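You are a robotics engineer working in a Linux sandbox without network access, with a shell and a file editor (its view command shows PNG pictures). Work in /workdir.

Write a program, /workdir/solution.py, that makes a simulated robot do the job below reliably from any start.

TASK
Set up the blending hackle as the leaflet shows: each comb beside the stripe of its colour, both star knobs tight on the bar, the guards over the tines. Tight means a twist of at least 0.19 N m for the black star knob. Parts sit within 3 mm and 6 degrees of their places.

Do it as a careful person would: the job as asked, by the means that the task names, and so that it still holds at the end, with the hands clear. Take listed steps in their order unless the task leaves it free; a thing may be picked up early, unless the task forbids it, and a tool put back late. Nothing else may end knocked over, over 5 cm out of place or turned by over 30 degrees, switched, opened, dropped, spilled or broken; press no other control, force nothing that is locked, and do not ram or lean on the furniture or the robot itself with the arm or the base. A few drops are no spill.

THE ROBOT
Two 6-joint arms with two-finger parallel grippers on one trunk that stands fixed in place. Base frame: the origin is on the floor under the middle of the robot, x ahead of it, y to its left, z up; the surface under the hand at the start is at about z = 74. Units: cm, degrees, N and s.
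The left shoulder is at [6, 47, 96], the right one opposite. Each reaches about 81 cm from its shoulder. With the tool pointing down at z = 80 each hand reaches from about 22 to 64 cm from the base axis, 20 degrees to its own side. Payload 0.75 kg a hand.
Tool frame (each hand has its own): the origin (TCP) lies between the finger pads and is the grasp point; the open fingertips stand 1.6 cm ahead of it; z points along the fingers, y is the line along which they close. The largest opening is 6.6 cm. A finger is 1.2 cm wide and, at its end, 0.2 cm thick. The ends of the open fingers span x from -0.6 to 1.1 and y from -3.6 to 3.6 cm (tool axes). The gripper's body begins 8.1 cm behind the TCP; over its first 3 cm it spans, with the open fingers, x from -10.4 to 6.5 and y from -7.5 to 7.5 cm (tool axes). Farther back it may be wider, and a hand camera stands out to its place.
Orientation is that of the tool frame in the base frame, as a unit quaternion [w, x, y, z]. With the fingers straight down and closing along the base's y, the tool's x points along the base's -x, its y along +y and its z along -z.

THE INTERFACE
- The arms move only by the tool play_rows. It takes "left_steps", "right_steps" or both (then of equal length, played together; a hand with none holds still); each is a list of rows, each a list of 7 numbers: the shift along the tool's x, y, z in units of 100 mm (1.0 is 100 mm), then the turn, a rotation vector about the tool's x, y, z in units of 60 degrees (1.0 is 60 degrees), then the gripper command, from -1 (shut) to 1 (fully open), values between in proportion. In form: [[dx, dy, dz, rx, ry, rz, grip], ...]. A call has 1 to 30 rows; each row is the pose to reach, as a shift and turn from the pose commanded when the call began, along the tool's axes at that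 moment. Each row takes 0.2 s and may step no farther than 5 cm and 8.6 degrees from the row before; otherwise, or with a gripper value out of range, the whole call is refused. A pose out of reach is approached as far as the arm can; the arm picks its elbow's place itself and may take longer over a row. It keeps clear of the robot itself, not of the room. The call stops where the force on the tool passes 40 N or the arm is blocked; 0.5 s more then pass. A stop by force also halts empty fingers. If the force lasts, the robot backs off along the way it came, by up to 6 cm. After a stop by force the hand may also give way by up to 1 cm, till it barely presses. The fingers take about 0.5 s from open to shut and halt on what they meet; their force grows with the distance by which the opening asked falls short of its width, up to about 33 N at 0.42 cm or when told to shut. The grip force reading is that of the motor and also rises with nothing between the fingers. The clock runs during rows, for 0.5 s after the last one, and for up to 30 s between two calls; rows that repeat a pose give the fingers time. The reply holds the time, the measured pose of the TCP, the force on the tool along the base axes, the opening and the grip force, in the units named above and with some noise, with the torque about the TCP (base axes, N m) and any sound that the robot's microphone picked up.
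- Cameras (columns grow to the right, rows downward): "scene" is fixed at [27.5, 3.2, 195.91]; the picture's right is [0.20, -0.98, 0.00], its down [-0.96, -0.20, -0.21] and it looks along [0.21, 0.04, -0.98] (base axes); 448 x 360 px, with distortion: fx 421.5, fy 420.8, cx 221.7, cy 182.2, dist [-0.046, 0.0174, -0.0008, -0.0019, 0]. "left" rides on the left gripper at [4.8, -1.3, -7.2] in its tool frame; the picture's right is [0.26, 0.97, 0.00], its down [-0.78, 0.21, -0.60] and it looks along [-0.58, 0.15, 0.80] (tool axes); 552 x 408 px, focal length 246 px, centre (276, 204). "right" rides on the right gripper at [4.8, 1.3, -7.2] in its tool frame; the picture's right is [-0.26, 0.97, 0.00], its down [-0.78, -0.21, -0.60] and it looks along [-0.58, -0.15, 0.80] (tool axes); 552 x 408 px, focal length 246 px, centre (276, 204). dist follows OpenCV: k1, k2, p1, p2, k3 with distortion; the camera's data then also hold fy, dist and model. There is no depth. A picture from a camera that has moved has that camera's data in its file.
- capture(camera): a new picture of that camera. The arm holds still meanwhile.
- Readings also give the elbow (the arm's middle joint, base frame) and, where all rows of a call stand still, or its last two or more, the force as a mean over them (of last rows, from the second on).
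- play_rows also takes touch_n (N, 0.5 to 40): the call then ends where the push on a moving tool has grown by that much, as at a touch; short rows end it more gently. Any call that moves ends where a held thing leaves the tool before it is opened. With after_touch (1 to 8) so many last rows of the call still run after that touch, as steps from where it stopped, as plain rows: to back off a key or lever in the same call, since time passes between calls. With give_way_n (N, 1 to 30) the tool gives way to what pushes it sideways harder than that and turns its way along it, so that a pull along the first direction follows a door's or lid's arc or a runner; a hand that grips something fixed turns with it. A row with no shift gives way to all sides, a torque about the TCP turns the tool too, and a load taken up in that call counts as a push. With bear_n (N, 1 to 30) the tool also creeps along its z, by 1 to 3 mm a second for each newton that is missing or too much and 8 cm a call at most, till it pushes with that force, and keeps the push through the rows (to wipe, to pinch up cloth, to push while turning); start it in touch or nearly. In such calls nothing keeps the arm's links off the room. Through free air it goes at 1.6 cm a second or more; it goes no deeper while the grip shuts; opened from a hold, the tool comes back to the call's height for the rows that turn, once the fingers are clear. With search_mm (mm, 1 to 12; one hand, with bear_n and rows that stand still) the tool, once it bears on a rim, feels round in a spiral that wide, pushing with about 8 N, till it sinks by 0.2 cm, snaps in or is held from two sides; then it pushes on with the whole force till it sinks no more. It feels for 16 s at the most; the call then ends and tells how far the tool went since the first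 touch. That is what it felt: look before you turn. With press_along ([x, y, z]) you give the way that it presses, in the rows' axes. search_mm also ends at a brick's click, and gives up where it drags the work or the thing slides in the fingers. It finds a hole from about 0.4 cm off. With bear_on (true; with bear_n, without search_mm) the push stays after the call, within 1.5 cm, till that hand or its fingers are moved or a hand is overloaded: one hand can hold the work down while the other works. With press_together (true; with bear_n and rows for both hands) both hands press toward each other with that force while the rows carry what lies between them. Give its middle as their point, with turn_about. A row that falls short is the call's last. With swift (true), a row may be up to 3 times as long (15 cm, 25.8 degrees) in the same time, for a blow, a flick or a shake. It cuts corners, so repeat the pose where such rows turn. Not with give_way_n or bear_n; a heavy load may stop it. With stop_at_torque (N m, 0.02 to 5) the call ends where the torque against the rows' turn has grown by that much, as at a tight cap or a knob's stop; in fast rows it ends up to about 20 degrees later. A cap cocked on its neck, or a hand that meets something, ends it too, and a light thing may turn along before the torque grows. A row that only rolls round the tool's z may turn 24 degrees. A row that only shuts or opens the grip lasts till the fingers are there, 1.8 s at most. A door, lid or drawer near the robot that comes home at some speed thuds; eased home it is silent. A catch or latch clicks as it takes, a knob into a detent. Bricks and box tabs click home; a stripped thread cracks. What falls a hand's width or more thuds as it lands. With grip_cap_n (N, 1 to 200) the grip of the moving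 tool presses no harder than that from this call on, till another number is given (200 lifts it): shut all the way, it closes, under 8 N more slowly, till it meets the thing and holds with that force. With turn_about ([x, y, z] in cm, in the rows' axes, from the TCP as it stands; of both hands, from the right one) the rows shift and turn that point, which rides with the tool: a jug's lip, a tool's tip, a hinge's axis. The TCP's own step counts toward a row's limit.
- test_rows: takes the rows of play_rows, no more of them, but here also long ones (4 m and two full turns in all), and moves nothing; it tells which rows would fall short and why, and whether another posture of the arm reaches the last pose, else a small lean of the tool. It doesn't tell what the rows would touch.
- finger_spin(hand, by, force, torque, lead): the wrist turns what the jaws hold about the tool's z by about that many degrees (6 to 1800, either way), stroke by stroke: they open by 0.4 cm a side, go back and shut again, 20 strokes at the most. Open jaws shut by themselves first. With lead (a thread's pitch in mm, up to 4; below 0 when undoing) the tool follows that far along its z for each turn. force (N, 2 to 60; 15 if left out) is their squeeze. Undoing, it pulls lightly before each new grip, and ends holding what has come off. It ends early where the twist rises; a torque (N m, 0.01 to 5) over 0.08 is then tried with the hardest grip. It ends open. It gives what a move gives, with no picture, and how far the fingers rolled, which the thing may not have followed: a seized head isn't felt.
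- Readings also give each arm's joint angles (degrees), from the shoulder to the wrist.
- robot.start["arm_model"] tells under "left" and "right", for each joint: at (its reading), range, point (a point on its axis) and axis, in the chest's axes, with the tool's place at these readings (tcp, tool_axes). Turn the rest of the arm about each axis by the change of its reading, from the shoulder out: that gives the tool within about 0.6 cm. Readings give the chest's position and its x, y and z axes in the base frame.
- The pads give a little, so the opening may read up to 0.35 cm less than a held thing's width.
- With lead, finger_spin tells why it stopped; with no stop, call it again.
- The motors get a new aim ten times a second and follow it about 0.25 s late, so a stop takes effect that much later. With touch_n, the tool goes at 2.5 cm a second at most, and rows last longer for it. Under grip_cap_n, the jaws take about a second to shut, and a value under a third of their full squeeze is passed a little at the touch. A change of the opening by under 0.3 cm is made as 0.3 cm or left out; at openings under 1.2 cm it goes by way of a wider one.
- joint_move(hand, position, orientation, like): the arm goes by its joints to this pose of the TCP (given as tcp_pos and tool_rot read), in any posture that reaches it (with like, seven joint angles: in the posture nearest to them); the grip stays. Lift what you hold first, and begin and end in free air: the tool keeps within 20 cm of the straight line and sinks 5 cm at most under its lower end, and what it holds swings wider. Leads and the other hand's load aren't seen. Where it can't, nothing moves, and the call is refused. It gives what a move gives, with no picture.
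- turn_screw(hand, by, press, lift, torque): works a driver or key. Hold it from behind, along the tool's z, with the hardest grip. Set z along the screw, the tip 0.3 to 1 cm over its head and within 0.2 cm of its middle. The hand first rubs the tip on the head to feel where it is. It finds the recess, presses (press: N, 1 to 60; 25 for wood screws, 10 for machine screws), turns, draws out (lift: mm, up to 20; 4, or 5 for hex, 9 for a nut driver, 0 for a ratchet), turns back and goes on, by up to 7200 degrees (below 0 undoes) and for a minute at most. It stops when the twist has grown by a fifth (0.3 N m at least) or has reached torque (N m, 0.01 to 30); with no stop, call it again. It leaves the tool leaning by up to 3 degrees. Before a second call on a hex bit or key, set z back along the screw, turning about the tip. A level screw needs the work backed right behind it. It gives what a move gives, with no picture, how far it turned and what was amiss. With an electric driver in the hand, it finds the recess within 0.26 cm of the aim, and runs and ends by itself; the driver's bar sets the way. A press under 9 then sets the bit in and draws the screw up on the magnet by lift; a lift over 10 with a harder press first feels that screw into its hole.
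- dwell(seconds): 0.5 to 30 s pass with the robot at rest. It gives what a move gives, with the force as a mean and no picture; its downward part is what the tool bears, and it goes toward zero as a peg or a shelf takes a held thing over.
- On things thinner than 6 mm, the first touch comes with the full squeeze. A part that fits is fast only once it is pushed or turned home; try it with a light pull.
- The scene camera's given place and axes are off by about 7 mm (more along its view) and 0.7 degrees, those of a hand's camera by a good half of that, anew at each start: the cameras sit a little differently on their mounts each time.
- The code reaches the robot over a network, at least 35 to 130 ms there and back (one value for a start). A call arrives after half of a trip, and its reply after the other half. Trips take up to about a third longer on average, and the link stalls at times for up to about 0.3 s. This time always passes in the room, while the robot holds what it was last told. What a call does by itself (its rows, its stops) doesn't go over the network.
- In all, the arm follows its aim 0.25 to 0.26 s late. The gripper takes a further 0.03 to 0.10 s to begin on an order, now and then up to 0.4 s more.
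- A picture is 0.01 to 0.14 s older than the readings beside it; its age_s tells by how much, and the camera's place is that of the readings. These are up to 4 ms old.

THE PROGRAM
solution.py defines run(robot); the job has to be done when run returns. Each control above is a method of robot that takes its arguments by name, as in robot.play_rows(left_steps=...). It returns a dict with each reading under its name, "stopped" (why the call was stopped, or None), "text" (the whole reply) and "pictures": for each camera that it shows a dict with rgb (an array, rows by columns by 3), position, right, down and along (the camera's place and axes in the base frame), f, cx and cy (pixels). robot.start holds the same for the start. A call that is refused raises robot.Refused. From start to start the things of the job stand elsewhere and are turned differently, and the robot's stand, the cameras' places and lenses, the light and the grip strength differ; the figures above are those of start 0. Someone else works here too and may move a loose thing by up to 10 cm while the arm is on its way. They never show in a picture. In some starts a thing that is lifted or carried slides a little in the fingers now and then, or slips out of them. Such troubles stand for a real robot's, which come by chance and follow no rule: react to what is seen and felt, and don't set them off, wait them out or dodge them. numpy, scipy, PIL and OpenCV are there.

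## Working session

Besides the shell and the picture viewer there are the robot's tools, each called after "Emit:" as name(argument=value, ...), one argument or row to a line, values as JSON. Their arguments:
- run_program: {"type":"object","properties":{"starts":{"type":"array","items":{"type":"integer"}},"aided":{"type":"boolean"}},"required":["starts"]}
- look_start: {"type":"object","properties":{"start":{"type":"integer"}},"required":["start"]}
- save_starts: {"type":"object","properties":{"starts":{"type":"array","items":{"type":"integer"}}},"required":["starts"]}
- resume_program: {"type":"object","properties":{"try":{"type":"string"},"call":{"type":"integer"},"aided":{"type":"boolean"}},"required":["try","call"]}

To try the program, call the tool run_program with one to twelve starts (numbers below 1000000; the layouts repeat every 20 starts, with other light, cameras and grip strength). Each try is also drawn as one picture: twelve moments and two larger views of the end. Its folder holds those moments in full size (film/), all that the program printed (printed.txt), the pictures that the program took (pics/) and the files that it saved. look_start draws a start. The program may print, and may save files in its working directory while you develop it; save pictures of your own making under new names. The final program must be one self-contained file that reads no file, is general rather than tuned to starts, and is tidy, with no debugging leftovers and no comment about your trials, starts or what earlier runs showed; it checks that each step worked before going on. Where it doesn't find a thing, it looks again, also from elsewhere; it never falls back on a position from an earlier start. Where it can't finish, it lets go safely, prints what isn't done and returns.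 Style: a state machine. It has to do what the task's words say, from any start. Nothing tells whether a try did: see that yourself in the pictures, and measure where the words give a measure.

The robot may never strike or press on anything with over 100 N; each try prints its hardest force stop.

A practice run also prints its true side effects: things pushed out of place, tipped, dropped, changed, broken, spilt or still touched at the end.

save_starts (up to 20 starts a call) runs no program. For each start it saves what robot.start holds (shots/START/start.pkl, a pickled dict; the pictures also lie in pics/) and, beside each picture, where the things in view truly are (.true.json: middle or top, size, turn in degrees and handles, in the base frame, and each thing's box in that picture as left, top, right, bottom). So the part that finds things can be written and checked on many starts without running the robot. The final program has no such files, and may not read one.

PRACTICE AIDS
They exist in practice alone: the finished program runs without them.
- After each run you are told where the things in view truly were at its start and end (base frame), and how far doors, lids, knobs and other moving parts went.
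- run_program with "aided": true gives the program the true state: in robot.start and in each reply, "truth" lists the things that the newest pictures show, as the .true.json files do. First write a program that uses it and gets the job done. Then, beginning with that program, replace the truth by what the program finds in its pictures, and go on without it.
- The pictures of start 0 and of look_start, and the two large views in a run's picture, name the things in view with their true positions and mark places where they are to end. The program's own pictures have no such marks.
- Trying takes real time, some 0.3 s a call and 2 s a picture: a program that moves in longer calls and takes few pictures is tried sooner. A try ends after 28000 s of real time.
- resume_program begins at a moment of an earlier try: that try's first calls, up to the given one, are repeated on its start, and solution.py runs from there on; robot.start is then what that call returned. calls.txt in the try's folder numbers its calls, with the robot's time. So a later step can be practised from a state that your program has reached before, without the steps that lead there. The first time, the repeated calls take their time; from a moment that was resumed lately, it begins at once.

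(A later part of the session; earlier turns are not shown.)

```bash
cd /workdir && cat src/90_job.py; cat build.sh
```

```text
# ------------------------------------------------------------------ the job

TIGHT = 0.26  # N m; what a knob is turned to, with a margin over what the task asks
KNOB_RIM, KNOB_REST = STUD_TOP - BAR_HEIGHT + 0.1, 0.7  # over its seat: on top of the stud, and on the thread's start
SETBACKS = 10


class State(enum.Enum):
    CALIBRATE, SURVEY, CHOOSE, TOW, COMB, BAR, KNOB, TIGHTEN, GUARD, INSPECT, RECOVER, FINISH, END = range(13)


STEPS = {BLUE_COMB: State.COMB, RED_COMB: State.COMB, BAR: State.BAR, KNOB: State.KNOB, GUARD: State.GUARD}


class Job(Hands):
    """The state machine. Each state has a method of its name, which checks its work and gives the next state."""

    def __init__(self, robot):
        super().__init__(robot)
        self.robot = robot
        self.kind = None  # of the part that is next by the leaflet
        self.slack = []  # the knobs that are on their studs and not tight yet
        self.towed_to = None
        self.pulls = self.setbacks = 0

    def run(self):
        state = State.CALIBRATE
        while state is not State.END:
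            state = self.step(state)

    def step(self, state):
        try:
            return getattr(self, state.name.lower())()
        except (Trouble, self.robot.Refused) as trouble:
            print(f"{state.name.lower()}: {trouble}")
            self.setbacks += 1
            if state is State.FINISH:
                return State.END
            return State.RECOVER if self.setbacks < SETBACKS else State.FINISH

    def calibrate(self):
        for arm in self.arms:
            if not arm.find_fingers(self.robot.start["pictures"][arm.name]):
                arm.go(lookout(arm, 0), straight=False)
                arm.find_fingers(self.robot.capture(camera=arm.name)["pictures"][arm.name])
        return State.SURVEY

    def survey(self):
        self.park(*self.arms)
        for arm in self.arms:
            arm.opening = OPEN
        self.look_round()
        return State.CHOOSE

    def choose(self):
        self.kind = next((kind for kind in SEATS if self.empty_seats(kind)), None)
        if self.kind is None and not self.slack:
            return State.INSPECT
        if self.towed_to is None or not within(self.block, self.towed_to, 4, 10):
            return State.TOW
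        if self.slack:
            return State.TIGHTEN
        if not self.parts(self.kind):
            raise Trouble(f"no {self.kind.name} is to be seen")
        return STEPS[self.kind]

    def parts(self, kind):
        return [part for part in self.loose if part.kind is kind]

    def nearest_arm(self, pose):
        return min(self.arms, key=lambda arm: arm.distance(pose[:3, 3]))

    # -- the block

    def tow(self):
        """One step towards having the block where both arms reach all of its places."""
        fault, pull = Tow(self).plan()
        for bar in self.parts(BAR):
            if self.pulls < 10 and Tow(self, [bar]).plan()[0] < fault - 0.5:
                self.pulls += 1
                return self.pass_on(bar, flat(self.edge + 20, -55, TABLE, 0), [BAR.grasps(10)])
        if pull is None or self.pulls >= 14:
            self.towed_to = self.block
            return State.CHOOSE
        self.pulls += 1
        self.pull(*pull)
        return State.TOW

    def pull(self, side, end, heading, length):
        """Drags the block by a stud, with the fingers closing along the way."""
        arm, way = self.left if side > 0 else self.right, turn(z=heading)[:3, 0]
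        handle = shift(end * STUD_X, 0, 1.25 + BAR_HEIGHT * (not self.empty_seats(BAR)))
        point = (self.block @ handle)[:3, 3]
        bearing = arm.bearing(point)
        facing = bearing + wrap(heading + 90 - bearing, 180)
        # A nearly straight arm feels its own friction as a large force, so the hand leans till the elbow is bent.
        most = 42 - 16 * abs(np.cos(np.radians(heading - bearing)))
        lean = next((lean for lean in range(0, 44, 2) if min(
            arm.solve(hand_pose(point + step, facing, lean, bearing))[2] for step in (0, length * way))
            > (55 if lean < most else 36)), 44)
        lift = 0.012 * lean * abs(np.cos(np.radians(heading - bearing)))

        def grasp(block):
            return hand_pose((block @ handle)[:3, 3] + [0, 0, lift], facing, lean, bearing) @ shift(z=0.85)

        self.make_way(arm)
        arm.opening = 4.0
        self.travel({arm: arm.nearest(grasp(self.block) @ shift(z=-6))})
        before = self.block
        start = grasp(self.see_seat(arm.view(), np.eye(4)))
        if not within(before, self.block, 1.5, 4):
            return
        arm.opening = 2.2
        arm.go(start @ shift(z=-2.5), start, speed=1.0, pause=True)
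        grip([arm], 0)
        force, origin, stops = np.zeros(3), arm.tips, 0
        for step in range(int(length / 2) + 6):
            gone = (arm.tips - origin) @ way
            if gone > length - 0.6 or arm.width < 0.3 or stops > 2:
                break
            goal = arm.nearest(shift(*way * min(gone + min(0.7 + 0.5 * step, 2), length)) @ start)
            stops += not arm.go(goal, speed=0.8, free=False, push=np.r_[force[:2], 7], may_stop=True)
            force = arm.push()
        arm.go(arm.pose, free=False)
        grip([arm], 2.4)
        self.block = shift(*(arm.tips - origin)[:2]) @ self.block
        self.calibration.add("block", self.block)
        arm.opening = 4.0
        arm.go(arm.nearest(arm.pose @ shift(z=-3)), speed=1.5)
        self.travel({arm: lookout(arm, 3)})
        self.see_seat(arm.view(), np.eye(4))

    # -- the parts

    def relay(self, kind):
        """The place behind the block where the hands pass a part to each other."""
        along = self.block @ turn(z=0 if self.block[1, 0] > 0 else 180)
        return along @ shift(0, -RELAY, TABLE - BLOCK_TOP + kind.height)

    def pass_on(self, part, wish, choices):
        """The nearer hand moves a part to free ground near the wish."""
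        arm = self.nearest_arm(part.pose)
        self.make_way(arm)
        self.take(part, {arm: next((grasps for grasps in choices if self.grasp_for(arm, part, grasps) is not None), choices[-1])})
        self.put_down(wish)
        return State.CHOOSE

    def turned_for(self, arm, seat):
        """The seat, turned the way that suits the hand that holds its part."""
        ways = [seat @ turn(z=angle) for angle in arm.part.kind.turns]
        best = self.easiest(arm, [self.block @ way @ inverse(arm.hold) for way in ways], 0)
        if best is None:
            raise Trouble(f"the {arm.part.kind.name}'s place is out of reach")
        return ways[best]

    def confirm(self, arm, seat):
        """Lets go of the held part and looks from aslant whether it sits in its seat. Then it counts as fitted."""
        part = self.let_go()
        back = 11 * unit((arm.shoulder - arm.tips) * [1, 1, 0])
        self.travel({arm: self.raised(arm, shift(*back) @ arm.pose)})
        if not self.sits(arm.view(), part, seat):
            raise Trouble(f"the {part.kind.name} does not sit in its place")
        self.loose.remove(part)
        self.fitted.append(part)
        part.pose = seat

    def sits(self, view, part, seat):
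        fit = fit_pose([view], part.kind.seated_model, self.see_seat(view, seat), [0.05, 0.05, 0.05, 0.3, 0.3, 0.5],
                       (3, 2, 1.5), self.screens([part, BLOCK]))
        return fit.share > 0.5

    def next_part(self, kind):
        """The loose part to take next: one that lies on the block, or else the nearest."""
        return min(self.parts(kind), key=lambda part: self.nearest_arm(part.pose).distance(part.pose[:3, 3])
                   - 100 * (part.pose[2, 3] - kind.height > BLOCK_TOP - POCKET_DEPTH - 0.3))

    def comb(self):
        comb = self.next_part(self.kind)
        arm = self.nearest_arm(comb.pose)
        seat = max(self.empty_seats(self.kind), key=lambda seat: arm.distance((self.block @ seat)[:3, 3]))
        lean = next((lean for lean in range(4, 44, 2) if any(
            arm.reaches(self.block @ seat @ shift(z=2.5) @ grasp) for grasp in self.kind.grasps(lean))), 44) + 2
        self.make_way(arm)
        self.take(comb, {arm: self.kind.grasps(lean)})
        seat = self.turned_for(arm, seat)
        self.lower(seat, POCKET_DEPTH)
        self.confirm(arm, seat)
        return State.CHOOSE

    def bar(self):
        bar = self.next_part(BAR)
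        bar.pose = bar.pose @ turn(z=0 if bar.pose[1, 0] > 0 else 180)
        choices = {self.right: BAR.grasps(BAR_LEAN, -BAR_GRIP)[:1], self.left: BAR.grasps(BAR_LEAN, -BAR_GRIP)[1:]}
        if any(self.easiest(arm, [bar.pose @ grasps[0]], BAR.opening, [bar], 1) is None for arm, grasps in choices.items()):
            wish = self.relay(BAR)
            lean = next((lean for lean in range(4, 40, 2) if self.right.reaches(wish @ BAR.grasps(lean)[0])), 40) + 4
            return self.pass_on(bar, wish, [BAR.grasps(lean)])
        self.take(bar, choices)
        seat = SEATS[BAR][0] @ turn(z=0 if self.block[1, 0] > 0 else 180)
        self.lower(seat, STUD_TOP)
        self.confirm(self.right, seat)
        return State.CHOOSE

    def knob(self):
        seat = max(self.empty_seats(KNOB), key=lambda seat: (self.block @ seat)[1, 3])
        arm, knob = self.nearest_arm(self.block @ seat), self.next_part(KNOB)
        if self.grasp_for(arm, knob, KNOB.grasps(LEAN)) is None:
            return self.pass_on(knob, self.relay(KNOB) @ shift(x=3 * arm.side), [KNOB.grasps(25)])
        self.make_way(arm)
        self.take(knob, {arm: KNOB.grasps(LEAN)})
        seat = seat @ turn(z=180 * (seat[0, 3] > 0))
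        held = seat @ turn(z=yaw_of(KNOB.grasps(LEAN)[0] @ arm.hold))
        self.lower(held, KNOB_RIM, KNOB_REST)
        self.slack.append(knob)
        self.fitted.append(knob)
        knob.pose, arm.part = seat @ shift(z=KNOB_REST), None
        return State.TIGHTEN

    def tighten(self):
        """Turns a knob down its stud, stroke by stroke, till the wrist feels the twist that it is to have."""
        knob = self.slack[0]
        seat = flat(*knob.pose[:2, 3], SEATS[KNOB][0][2, 3], yaw_of(knob.pose))
        place, height = self.block @ seat, knob.pose[2, 3] - seat[2, 3]
        arm = self.nearest_arm(place)

        def grasp(angle):
            return arm.nearest(place @ shift(z=height) @ turn(z=angle) @ KNOB.grasps(LEAN)[0])

        if apart(arm.pose, place) > 2:
            self.make_way(arm)
            arm.opening = KNOB.opening
            self.travel({arm: arm.nearest(shift(z=3) @ grasp(0))})
            place = self.see_seat(arm.view(), seat)
            arm.go(grasp(0), speed=1.0)
        else:
            arm.go(grasp(-STROKE), free=False)
        snug = False
        for _ in range(60):
            arm.opening = KNOB.width + 0.9
            arm.go(grasp(STROKE), pause=True)
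            view = arm.view()
            place = self.see_seat(view, seat)
            fit = best_fit([view], knob_model, [place @ shift(z=height) @ turn(z=angle) for angle in (0, 20, 40)],
                           [0.1, 0.1, 0.2, 1, 1, 20], NEAR, self.screens([knob]), 0.9)
            if fit.share < 0.5:
                self.slack.remove(knob)
                self.fitted.remove(knob)
                raise Trouble("the knob is not on its stud")
            height = difference(place, fit.pose)[2]
            knob.pose = seat @ shift(z=height)
            if apart(arm.pose, grasp(STROKE)) > 0.2:
                arm.go(grasp(STROKE))
            grip([arm], 0)
            through = arm.go(grasp(-STROKE), speed=0.8 if snug else 3.5, free=False, may_stop=True,
                             stop_at_torque=TIGHT + 0.04)
            if height < 0.35 and arm.twist() >= TIGHT:
                self.slack.remove(knob)
                break
            snug = height < 0.35 and (not through or arm.twist() > 0.1)
        grip([arm], KNOB.width + 0.9)
        arm.go(grasp(0))
        self.rise([arm], 3)
        if knob in self.slack:
            raise Trouble("the knob does not get tight")
        return State.CHOOSE

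    def guard(self):
        guard = self.next_part(GUARD)
        arm = self.nearest_arm(guard.pose)
        seat = max(self.empty_seats(GUARD), key=lambda seat: (self.block @ seat)[0, 3])
        self.make_way(arm)
        self.take(guard, {arm: GUARD.grasps(LEAN, -GUARD_GRIP)})
        seat = self.turned_for(arm, seat)
        self.lower(seat, GUARD_HEIGHT - GUARD_ROOF)
        self.confirm(arm, seat)
        return State.CHOOSE

    # -- the end

    def inspect(self):
        return State.FINISH

    def recover(self):
        """Sets down what is held and gets the hands clear, so that the table can be looked over anew."""
        for arm in self.arms:
            arm.resume()
        if self.holders():
            part = self.holders()[0].part
            try:
                self.put_down(level(part.pose))
            except Trouble:
                self.let_go()
        for arm in self.arms:
            if arm.opening == 0:
                grip([arm], arm.width + 1.4)
        return State.SURVEY

    def finish(self):
        self.recover()
        self.park(*self.arms)
        left = [f"{len(self.empty_seats(kind))} x {kind.name} not fitted" for kind in SEATS if self.empty_seats(kind)]
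        left += ["a knob is not tight"] * bool(self.slack)
        print("Not done: " + ", ".join(left) if left else "The hackle is set up.")
        return State.END


def run(robot):
    Job(robot).run()
#!/bin/bash
# build.sh final | dev [python lines put before the hooks]
cd /workdir
case "$1" in
 final) cat src/[0-9]*.py > solution.py;;
 dev) { cat src/[0-9]*.py; echo; echo "$2"; cat dev/hooks.py; } > solution.py;;
esac
python -m py_compile solution.py
```

```bash
cd /workdir && cat dev/hooks.py dev/g.py dev/tools.py dev/sum.sh dev/lg.sh dev/ed.py; ls runs start0 shots | head -90
```

```text
# ---- dev hooks
import pickle as _pickle, time as _time, traceback as _tb, sys as _sys, copyreg as _cr
np.set_printoptions(linewidth=220, suppress=True, precision=2)
_logf = None
_T0 = _time.time()
VIEWS = []; FITS = []
STOP = globals().get('STOP')
def LOG(*a):
    global _logf
    if _logf is None: _logf = open(globals().get('LOGNAME', 'log.txt'), 'w')
    print(*a, file=_logf, flush=True)
class Recorder:
    def __init__(s, robot):
        s._r = robot; s.start = robot.start; s.Refused = robot.Refused; s.n = 0
        s._f = open('replies.pkl', 'wb') if getattr(robot, 'replay', False) is not True else None
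        s._dump(('start', {}, dict(robot.start)))
    def _dump(s, x):
        if s._f: _pickle.dump(x, s._f); s._f.flush()
    def __getattr__(s, k):
        def call(**kw):
            try: rep = getattr(s._r, k)(**kw)
            except s.Refused as e:
                s._dump((k, kw, str(e))); LOG('REFUSED', k, e); raise
            s.n += 1; s._dump((k, kw, dict(rep)))
            if k not in ('play_rows', 'capture') or rep.get('stopped'): LOG('#%d' % s.n, 'STOP', k, {a: b for a, b in kw.items() if 'steps' not in a}, rep['text'].split('\n')[0][:300])
            if 'sound' in rep['text'] or 'heard' in rep['text']: LOG('#%d' % s.n, 'SOUND', [l for l in rep['text'].split('\n') if 'sound' in l or 'heard' in l])
            return rep
        return call
_drive, _view, _grip, _fit = drive, Arm.view, grip, fit_pose
def drive(paths, free=True, **o):
    r = _drive(paths, free, **o)
    for s, path in paths.items():
        want = s.pose_at(path[-1])
        LOG('    #%d t%.0f' % (s.robot.n, s.reply['clock']), s.name[0], 'rows', len(path), 'tip', s.tips, 'miss', s.tips - (want @ TIPS)[:3, 3], 'lean %.0f' % (180 - tilt_of(s.pose)), 'w', s.width, 'F', s.reply[s.name + '_contact_force'], '' if free else 'push %s twist %.2f' % (s.push(), s.twist()))
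    return r
def _view2(s, picture=None):
    v = _view(s, picture); v.n = s.robot.n; v.width = s.width
    if getattr(s.robot._r, 'replay', False) is True: VIEWS.append(v)
    if 'JOB' in globals() and globals().get('VIEWFILE', s.robot._f):
        import zlib
        fr = _sys._getframe(1); chain = []; loc = {}
        while fr:
            chain.append(fr.f_code.co_name)
            for k in ('seat', 'rim', 'rest'):
                if k in fr.f_locals: loc.setdefault(k, fr.f_locals[k])
            for k in ('part', 'knob'):
                if isinstance(fr.f_locals.get(k), Part): loc.setdefault('part', id(fr.f_locals[k]))
            fr = fr.f_back
        with open(globals().get('VIEWFILE', 'views.pkl'), 'ab') as f: _pickle.dump((v.n, s.name, [c for c in chain if c not in ('outer', '<dictcomp>')][:4], loc, zlib.compress(_pickle.dumps(_state(JOB)))), f)
    return v
def fit_pose(views, model, pose, sigma, reaches=(6, 4, 3, 2, 1.5), screens=(), prior=None, contrast=5.0):
    f = _fit(views, model, pose, sigma, reaches, screens, prior, contrast); f.views, f.model, f.screens, f.guess = views, model, screens, pose
    return f
def grip(arms, opening):
    _grip(arms, opening)
    for s in arms: LOG('    #%d grip' % s.robot.n, s.name[0], '%.1f' % opening, '->', s.width, s.reply[s.name + '_grip_force'])
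Arm.view = _view2
def _P(p): return '%s yaw %.0f tilt %.0f' % (p[:3, 3], yaw_of(p), tilt_of(p))
def _watch(cls, name, tell):
    """logs a method's local variables when it ends"""
    inner = getattr(cls, name)
    def outer(*a, **k):
        got = {}
        def prof(fr, ev, arg):
            if ev == 'return' and fr.f_code is inner.__code__: got.update(fr.f_locals)
        def tr(fr, ev, arg):
            if fr.f_code is inner.__code__:
                fr.f_trace_lines = False
                def loc(fr, ev, arg):
                    if ev == 'return': got.update(fr.f_locals)
                    return loc
                _sys.settrace(lambda *x: None); return loc
        old = _sys.gettrace(); _sys.settrace(tr); r = None
        try:
            r = inner(*a, **k); return r
        finally:
            _sys.settrace(old)
            try:
                L = type('L', (), got); f = got.get('fit'); v = got.get('view')
                if f is not None and v is not None and VIEWS: FITS.append((name, v, f))
                LOG('  ' + name, '#%d%s' % (v.n, v.arm.name[0]) if v is not None else '', 'share %.2f n %d' % (f.share, f.count) if f is not None else '', tell(L, r))
            except Exception as e: LOG('  ' + name, 'log failed', repr(e))
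    setattr(cls, name, outer)
_watch(Room, 'see_block', lambda L, r: 'NONE' if r is None else '%s surprise %.0f resid %s' % (_P(L.self.block), L.self.calibration.surprise, difference(L.self.block, L.seen)))
_watch(Room, 'see_tray', lambda L, r: _P(L.fit.pose) + ' surprise %.0f' % getattr(L.self.calibration, 'surprise', -1))
_watch(Room, 'spot', lambda L, r: L.kind.name + ' edge %.1f ' % L.self.edge + ''.join('\n      %s %.2f %d' % (_P(f.pose), f.share, f.count) for f in L.fits) + '\n      -> %d' % len(r))
_watch(Hands, 'sight', lambda L, r: '%s %s off %s' % (L.kind.name, _P(L.fit.pose), difference(L.part.pose, L.fit.pose)))
_watch(Hands, 'see_held', lambda L, r: '%s moved %s' % (L.kind.name, difference(L.arm.taken, L.arm.hold)))
_watch(Hands, 'aim', lambda L, r: 'MISS %s' % (' '.join(map(str, r[1])) if r else None))
_watch(Job, 'sits', lambda L, r: 'CONFIRM %s %s %s' % (L.part.kind.name, r, difference(L.fit.guess, L.fit.pose)))
_watch(Job, 'pull', lambda L, r: 'PULL %s lean %d gone %.1f' % (np.array([L.side, L.end, L.heading, L.length]), L.lean, getattr(L, 'gone', -1)))
_watch(Tow, 'plan', lambda L, r: 'fault %.1f %s' % r)
for _n, _t in globals().get('WATCH', {}).items(): _watch(*_n, _t)
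_step = Job.step
class _Pick(_pickle.Pickler):
    def persistent_id(s, o):
        if isinstance(o, Recorder): return 'robot'
        if isinstance(o, Kind): return o.name
        if isinstance(o, type) and o.__name__ in ('Job', 'Arm', 'Part', 'Calibration'): return 'class ' + o.__name__
def _state(j):
    """plain data of a job"""
    parts = {id(p): p for p in j.loose + j.fitted + [a.part for a in j.arms if a.part]}
    def enc(o):
        if isinstance(o, Part): return ('part', id(o))
        if isinstance(o, Kind): return ('kind', o.name)
        if isinstance(o, list): return [enc(x) for x in o]
        return o
    d = lambda o, skip: {k: enc(v) for k, v in vars(o).items() if k not in skip}
    return dict(job=d(j, ('arms', 'left', 'right', 'robot', 'calibration')), arms=[d(a, ('robot', 'reply')) for a in j.arms],
                cal=d(j.calibration, ('arms',)), parts={k: d(p, ()) for k, p in parts.items()})
def _restore(j, st):
    kinds = {k.name: k for k in SEATS}; parts = {k: Part.__new__(Part) for k in st['parts']}
    def dec(o):
        if isinstance(o, tuple) and len(o) == 2 and isinstance(o[0], str) and o[0] == 'part': return parts[o[1]]
        if isinstance(o, tuple) and len(o) == 2 and isinstance(o[0], str) and o[0] == 'kind': return kinds[o[1]]
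        if isinstance(o, list): return [dec(x) for x in o]
        return o
    for o, d in [(j, st['job']), (j.calibration, st['cal']), *zip(j.arms, st['arms']), *((parts[k], d) for k, d in st['parts'].items())]:
        vars(o).update({k: dec(v) for k, v in d.items()})
    return parts
def _step2(s, state):
    LOG('=== %s #%d t%.0f real %.0f' % (state.name, s.robot.n, max(a.reply['clock'] for a in s.arms), _time.time() - _T0))
    if s.robot._f and state is not State.CHOOSE:
        with open('states.pkl', 'ab') as f: _pickle.dump((s.robot.n, state.name, _state(s)), f)
    if STOP and STOP(s, state): return State.END
    return _step(s, state)
Job.step = _step2
_print = print
def print(*a, **k):
    if 'file' not in k: LOG('!!!', *a)
    _print(*a, **k)
def run(robot):
    global JOB
    r = Recorder(robot)
    try:
        JOB = Job(r)
        if 'RESUME' in globals():
            import base64
            n, name, st = _pickle.loads(base64.b64decode(RESUME)); _restore(JOB, st); r.n = n; state = State[name]
            while state is not State.END: state = JOB.step(state)
        else: JOB.run()
    except Exception as e:
        if type(e).__name__ == 'EndOfReplay': raise
        LOG(_tb.format_exc()); print('EXC', repr(e))
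    LOG('real time %.0f' % (_time.time() - _T0))
"""from g import * : the present sources and the dev tools"""
import sys; sys.path.insert(0,'/workdir/dev')
from play import *; from tools import *
g=fresh(); globals().update({k:v for k,v in g.items() if k not in('print','run') and not k.startswith('__')})
def runs(pat): return sorted((d.split('/')[-1] for p in pat.split(',') for d in glob.glob('/workdir/runs/'+p)),key=lambda d:(d[:3],int(d.split('start')[1])))
def D(v,items,scale=2,crop=None,gamma=.8): return draw(g,v,items,scale=scale,crop=crop,gamma=gamma)
GREEN,REDC,CYAN=(0,255,0),(255,0,0),(0,255,255)
import sys, glob, pickle, json
sys.path.insert(0,'/workdir/dev')
import numpy as np
np.set_printoptions(linewidth=200,suppress=True,precision=2)
def load(g, upto=99):
    for f in sorted(glob.glob('/workdir/src/[0-9]*.py')):
        if int(f.split('/')[-1][:2])<=upto: exec(compile(open(f).read(),f,'exec'),g)
def draw(g, view, items, scale=2, crop=None, rot=True, gamma=1.0):
    """items: (pose, rows or model, colour)"""
    cv2=g['cv2']
    im=cv2.resize((255*(np.clip(view.rgb,0,255)/255)**gamma).astype('u1'),None,fx=scale,fy=scale,interpolation=cv2.INTER_CUBIC)
    allp=[]
    for it in items:
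        pose,model,col=it[:3]; screens=it[3] if len(it)>3 else ()
        rows=model(g['apply'](g['inverse'](pose),view.eye)) if callable(model) else np.array(model,float)
        P=g['apply'](pose,rows[:,:3])
        if callable(model): P=P[view.shows(P,screens)]
        px=view.project(P); allp.append(px)
        for u in (px+.5)*scale-.5:
            if abs(u).max()<5000: cv2.circle(im,(int(u[0]*16),int(u[1]*16)),int(16*(1 if scale<4 else 1.5)),col,-1,cv2.LINE_AA,4)
    if crop is not None:
        if np.isscalar(crop):
            c=np.vstack(allp).mean(0) if len(np.vstack(allp)) else view.centre; crop=(c[0],c[1],crop,crop)
        w,h=int(crop[2]*scale),int(crop[3]*scale)
        im=cv2.getRectSubPix(im,(w,h),(float(round(crop[0]*scale)),float(round(crop[1]*scale))))
    return im[::-1,::-1].copy() if rot else im
def sheet(ims,cols,out='/workdir/tmp/a.png',labels=None):
    import cv2
    h=max(i.shape[0] for i in ims); w=max(i.shape[1] for i in ims)
    W=np.zeros(((len(ims)+cols-1)//cols*h,cols*w,3),'u1')
    for k,i in enumerate(ims):
        i=np.ascontiguousarray(i)
        if labels: cv2.putText(i,str(labels[k]),(3,14),0,.5,(255,255,0),1,cv2.LINE_AA)
        W[k//cols*h:k//cols*h+i.shape[0],k%cols*w:k%cols*w+i.shape[1]]=i
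    cv2.imwrite(out,W[...,::-1])
def replies(run):
    f=open(f'/workdir/runs/{run}/replies.pkl','rb'); out=[]
    while True:
        try: out.append(pickle.load(f))
        except (EOFError,pickle.UnpicklingError): return out
class EndOfReplay(Exception): pass
class Replay:
    replay=True
    class Refused(Exception): pass
    def __init__(s,run,upto=None): s.log=replies(run)[:upto and upto+1]; s.start=s.log[0][2]; s.i=0
    def __getattr__(s,k):
        def call(**kw):
            s.i+=1
            if s.i>=len(s.log) or s.log[s.i][0]!=k: raise EndOfReplay(s.i,k)
            if isinstance(s.log[s.i][2],str): raise s.Refused(s.log[s.i][2])
            return s.log[s.i][2]
        return call
def truth(s):
    T={}
    for f in glob.glob(f'/workdir/shots/{s%20}/pics/*.true.json'):
        for t in json.load(open(f))['things']: T[(t['name'],tuple(t['centre']))]=t
    return list(T.values())
def pics(g,run):
    """all views of a recorded run, with finger-calibrated but otherwise raw arms"""
    r=Replay(run); arms={h:g['Arm'](r,h) for h in('left','right')}; out=[]
    for h,a in arms.items(): a.find_fingers(r.start['pictures'][h])
    for n,(k,kw,rep) in enumerate(r.log):
        if isinstance(rep,str): continue
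        if 'left_tcp_pos' in rep:
            for a in arms.values(): a.read(rep)
        for c,p in rep.get('pictures',{}).items():
            if c in arms: v=arms[c].view(p); v.n=n; v.width=arms[c].width; out.append(v)
    return arms,out
def oldpics(g,run):
    """views from a run's pics folder (open fingers assumed)"""
    import cv2
    class R: pass
    r=R(); r.start=pickle.load(open('/workdir/shots/0/start.pkl','rb')); arms={h:g['Arm'](r,h) for h in('left','right')}; out=[]
    for f in sorted(glob.glob(f'/workdir/runs/{run}/pics/*.png')):
        n,h=f.split('/')[-1][:-4].split('_')
        if h not in arms: continue
        p=json.load(open(f[:-3]+'json')); p['rgb']=cv2.imread(f)[...,::-1]; a=arms[h]
        if n=='000': a.find_fingers(p)
        a.angles=g['backward'](a.shoulder,g['frame'](np.array([p['right'],p['down'],p['along']]).T,p['position'])@g['inverse'](g['CAMERAS'][h]))
        v=a.view(p); v.n=int(n); out.append(v)
    return arms,out
def shades(v,rot=True):
    S=lambda n:(v.shade(n)[...,None]+1)/2
    im=S('red')*[255,0,0]+S('blue')*[0,80,255]+S('wood')*[230,170,40]+S('table')*[0,150,0]+S('grey')*[150,150,150]
    im=np.clip(im*(1-S('black'))*(.4+.6*S('free')),0,255).astype('u1'); return im[::-1,::-1].copy() if rot else im
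def refine(g,model,P,obs,sigma,reach=2,its=4,prior=None,screens=(),spacing=None):
    """model(P)->model(eye); obs: list of [views,pose]; refines P and the poses"""
    G=type('G',(),g); P=np.array(P,float); n=len(P); P0=P.copy(); prior=np.ones(n)*.3 if prior is None else np.array(prior); pri=[o[1] for o in obs]
    ap,mv,inv=g['apply'],g['moved'],g['inverse']
    for it in range(its):
        H=np.diag(1/prior**2); b0=-(P-P0)/prior**2; sh=[]; rs=[]; ms=[model(P+1e-4*e) for e in np.eye(n)]; m0=model(P)
        for o,p0 in zip(obs,pri):
            sc=o[2] if len(o)>2 else screens
            f=g['fit_pose'](o[0],m0,o[1],sigma,(reach,reach),sc,prior=p0); o[1]=f.pose; sh.append(f.share); J=[];r=[]
            for v in o[0]:
                eye=ap(inv(f.pose),v.eye); rows=m0(eye); others=[m(eye) for m in ms]
                if len(rows)==0 or any(len(x)!=len(rows) for x in others): continue
                near=[x[np.linalg.norm(x[None,:,:3]-rows[:,None,:3],axis=2).argmin(1)] for x in others]
                k=v.shows(ap(f.pose,rows[:,:3]),sc)
                if not k.any(): continue
                px,nn,off,fo=g['match_edges'](v,f.pose,rows[k],reach,5)
                ch=[v.project(ap(mv(f.pose,1e-4*s),rows[k,:3]))-px for s in np.eye(6)]+[v.project(ap(f.pose,x[k,:3]))-px for x in near]
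                J.append(np.einsum('knd,nd->nk',1e4*np.array(ch),nn)[fo]); r.append(off[fo])
            if not J: continue
            J=np.vstack(J); r=np.concatenate(r); w=2/(1+(r/(reach/3))**2); rs.append(r)
            A=J.T@(J*w[:,None]); b=J.T@(w*r); S=np.array(sigma,float); A[:6,:6]+=np.diag(1/S**2); b[:6]-=g['difference'](p0,f.pose)/S**2
            Ai=np.linalg.inv(A[:6,:6]); H=H+A[6:,6:]-A[6:,:6]@Ai@A[:6,6:]; b0=b0+b[6:]-A[6:,:6]@Ai@b[:6]
        P=P+np.linalg.solve(H,b0)
    print(P.round(3).tolist(),'+-',np.sqrt(np.diag(np.linalg.inv(H))).round(3).tolist(),'share',np.round(np.percentile(sh,[0,25,50]),2),'med %.3f'%np.median(abs(np.concatenate(rs))))
    return P
def balanced(g,run):
    arms,V=oldpics(g,run)
    for a in arms.values():
        vs=[v for v in V if v.arm is a and v.n]; a.balance(vs[0])
        for v in vs[1:]: v.rgb=np.minimum(v.rgb*a.gains,255*a.gains.min()).astype('f4')
    return arms,V
def show(g,run,ns,cols=3,crop=(290,150,270,270),scale=2,gamma=.8):
    arms,V=pics(g,run); V={v.n:v for v in V if v.n}
    sheet([draw(g,V[n],[],scale=scale,crop=crop,gamma=gamma) for n in ns],cols,labels=ns)
#!/bin/bash
# sum.sh 'glob' : the main events of runs
for d in /workdir/runs/$1; do echo "#### $(basename $d)"; grep -E "^===|!!!|CONFIRM|STOP|SOUND|PULL|EXC|Error|TIGHT " $d/log.txt | grep -v CHOOSE | sed 's/  */ /g; s/\[ /[/g; s/ real.*//; s/ sits #[0-9]*. share / /; s/ CONFIRM.*\(True\|False\).*/ \1/; s/=== /|/; s/ pull PULL//' | cut -c1-${2:-130} | tr '\n' ' '; echo; done
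#!/bin/bash
# lg.sh run from to : log lines between two call numbers
awk -v a=$2 -v b=$3 '{ if (match($0,/#[0-9]+/)) n=substr($0,RSTART+1,RLENGTH-1)+0; if (n>=a && n<=b) print }' /workdir/runs/$1/log.txt | sed 's/  */ /g; s/\[ /[/g; s/ \]/]/g' | cut -c1-${4:-170}
def sub(path, a, b, count=1):
    path='/workdir/'+path; s = open(path).read(); assert a in s, (path, a); open(path, 'w').write(s.replace(a, b, count))
def between(path, a, b, new):
    path='/workdir/'+path; s = open(path).read(); i = s.index(a); j = s.index(b, i) if b else len(s); open(path, 'w').write(s[:i] + new + s[j:])
runs:
002_start7
003_start0
004_start11
004_start9
005_start9
006_start0
006_start8
007_start0
008_start11
009_start0
009_start1
009_start10
009_start13
009_start14
009_start17
009_start4
009_start7
010_start0
010_start4
011_start0
011_start4
012_start0
012_start4
013_start0
013_start4
014_start4
015_start4
015_start9
016_start0
016_start16
016_start9
017_start16
017_start4
018_start16
018_start4
019_start1
020_start0
020_start10
020_start2
020_start3
020_start4
020_start5
020_start6
020_start7
020_start8
020_start9
021_start0
021_start1
021_start5
021_start9
022_start0
022_start1
022_start5
022_start9

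shots:
0
1
10
11
12
13
14
15
16
17
18
19
2
3
4
5
6
7
8
9

start0:
pics
```

```bash
cd /workdir && cat dev/play.py; ./dev/sum.sh '022_*'; ls runs/022_start1; ls shots/0 shots/0/pics
```

```text
"""replays a recorded run through the present dev build; gives its globals"""
import sys; sys.path.insert(0,'/workdir/dev')
import tools, glob, numpy as np, re, pickle
def fresh(log='/workdir/tmp/log.txt', pre=''):
    g={'LOGNAME':log}
    for f in sorted(glob.glob('/workdir/src/[0-9]*.py')): exec(compile(open(f).read(),f,'exec'),g)
    exec(pre,g); exec(compile(open('/workdir/dev/hooks.py').read(),'hooks','exec'),g); return g
def replay(run,upto=None,pre='',g=None):
    g=g or fresh(pre=pre)
    try: g['run'](tools.Replay(run,upto))
    except tools.EndOfReplay as e: print('end of replay',e)
    return g
def states(run):
    f=open(f'/workdir/runs/{run}/states.pkl','rb'); out=[]
    while True:
        try: out.append(pickle.load(f))
        except EOFError: return out
def survey_views(g,run,k=0):
    """a job after the k-th survey of a run, and that survey's views (screens not yet added)"""
    S=states(run); i=[n for n,s in enumerate(S) if s[1]=='SURVEY'][k]; R=tools.replies(run)
    class Rb: start=R[0][2]; Refused=Exception
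    j=g['Job'](Rb); after=S[i+1] if i+1<len(S) else None
    g['_restore'](j,after[2]); V=[]; n=0
    for name,kw,rep in R[1:]:
        if isinstance(rep,str): continue
        n+=1
        if n>after[0]: break
        if 'left_tcp_pos' in rep:
            for a in j.arms: a.read(rep)
        if n>S[i][0]:
            for c,p in rep.get('pictures',{}).items():
                a=getattr(j,c); v=g['_view'](a,p); v.n=n; V.append(v)
    j.loose=[]; return j,V

import functools, zlib
@functools.lru_cache(1)
def _replies(run): return [r for r in tools.replies(run) if not isinstance(r[2],str)]
def index(run):
    f=open(f'/workdir/runs/{run}/views.pkl','rb'); out=[]
    while True:
        try: out.append(pickle.load(f))
        except EOFError: return out
def moments(g,run,test):
    """job, view and locals at each picture of a run for which test(n, callers) holds"""
    R=_replies(run); first=index(run)[0][0]; off=0 if first<5 else states(run)[0][0]
    for n,hand,chain,loc,z in index(run):
        if not test(n,chain): continue
        class Rb: start=R[0][2]; Refused=Exception
        j=g['Job'](Rb); parts=g['_restore'](j,pickle.loads(zlib.decompress(z))); a=getattr(j,hand)
        v=g['_view'](a,R[n-off][2]['pictures'][hand]); v.n=n; v.chain=chain
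        yield j,v,{**loc,'part':parts.get(loc.get('part'))}
#### 022_start0
|CALIBRATE #0 t0 |SURVEY #0 t0 |TOW #16 t23  [1. -1. 105. 16.] lean 12 gone 15.6 |TOW #36 t64  [1. -1. 180. 2.] lean 0 gone 1.9 |TOW #48 t83  [1. 1. 225. 12.] lean 40 gone 13.0 |TOW #65 t112  [1. -1. 45. 4.] lean 0 gone 3.5 |TOW #79 t134  [-1. 1. 210. 10.] lean 6 gone 9.7 |TOW #95 t163 |COMB #95 t163  0.88 n 38 True |COMB #115 t195  1.00 n 20 True |COMB #134 t222  0.96 n 24 True |COMB #154 t254  0.90 n 27 True |COMB #173 t280  0.91 n 20 True |COMB #192 t307  0.33 n 1 False !!! comb: the red comb does not sit in its place |RECOVER #216 t342 |SURVEY #216 t342 |COMB #232 t365 !!! comb: the red comb is not seen in the fingers |RECOVER #242 t388 
#### 022_start1
|CALIBRATE #0 t0 |SURVEY #0 t0 |TOW #16 t22  [1. -1. 165. 14.] lean 16 gone 13.7 |TOW #37 t63 |COMB #37 t63  0.91 n 42 True |COMB #56 t90  0.93 n 28 True |COMB #79 t122  0.91 n 31 True |COMB #103 t157  0.91 n 31 True |COMB #122 t183  0.85 n 17 True |COMB #144 t216  0.96 n 25 True |COMB #163 t243  0.93 n 27 True |COMB #182 t267  0.97 n 28 True |BAR #201 t295 |BAR #214 t320  0.81 n 88 True |KNOB #249 t354 |KNOB #263 t385 |KNOB #275 t410 |TIGHTEN #293 t438 #413 STOP play_rows {'stop_at_torque': 0.3} clock: 741.3 |KNOB #421 t762 |KNOB #434 t788 !!! knob: the knob does not go into its place |RECOVER #480 t836 |SURVEY #485 t845 |KNOB #501 t868 |TIGHTEN #545 t926 #663 STOP play_rows {'stop_at_torque': 0.3} clock: 1226.2 |GUARD #671 t1252  0.94 n 149 True |GUARD #690 t1279  0.86 n 108 True |INSPECT #711 t1307 |FINISH #711 t1307 !!! The hackle is set up. 
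#### 022_start5
|CALIBRATE #0 t0 |SURVEY #0 t0 |TOW #16 t22  [-1. 1. 255. 12.] lean 2 gone 11.9 |TOW #34 t61  [-1. -1. 135. 14.] lean 42 gone 13.5 |TOW #52 t91  [1. -1. 150. 10.] lean 12 gone 10.1 |TOW #69 t123 |COMB #69 t123  0.88 n 43 True |COMB #88 t152  0.97 n 30 True |COMB #122 t190 !!! comb: the blue comb is not seen in the fingers |RECOVER #131 t207 |SURVEY #136 t217 |COMB #152 t239  0.93 n 14 True |COMB #174 t276  0.88 n 23 True |COMB #213 t319  0.93 n 28 True |COMB #234 t346  1.00 n 12 True |COMB #257 t375  1.00 n 12 True |COMB #276 t399  1.00 n 21 True |BAR #309 t435 |BAR #322 t458 !!! bar: the block is not where it was |RECOVER #353 t485 
#### 022_start9
|CALIBRATE #0 t0 |SURVEY #0 t0 |TOW #16 t22  [1. -1. 90. 6.] lean 0 gone 6.2 |TOW #31 t57  [1. 1. 225. 10.] lean 26 gone 10.1 |TOW #47 t86  [-1. 1. 240. 12.] lean 8 gone 11.8 |TOW #65 t122 |COMB #65 t122  0.96 n 53 True |COMB #85 t155  0.82 n 40 True |COMB #108 t186  0.87 n 45 True |COMB #127 t212  0.86 n 38 True |COMB #146 t241  0.93 n 51 True |COMB #166 t271  0.87 n 47 True |COMB #185 t297  0.89 n 48 True |COMB #204 t326  0.85 n 45 True |BAR #223 t355 !!! bar: the right hand can't reach there |RECOVER #234 t377 |SURVEY #240 t389 |BAR #256 t413 |BAR #270 t446 !!! bar: the block is not where it was |RECOVER #297 t470 
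calls.txt
film
film.png
log.txt
pics
printed.txt
replies.pkl
solution.py
states.pkl
views.pkl
shots/0:
pics
start.pkl

shots/0/pics:
000_left.json
000_left.png
000_left.true.json
000_right.json
000_right.png
000_right.true.json
000_scene.json
000_scene.png
000_scene.true.json
```

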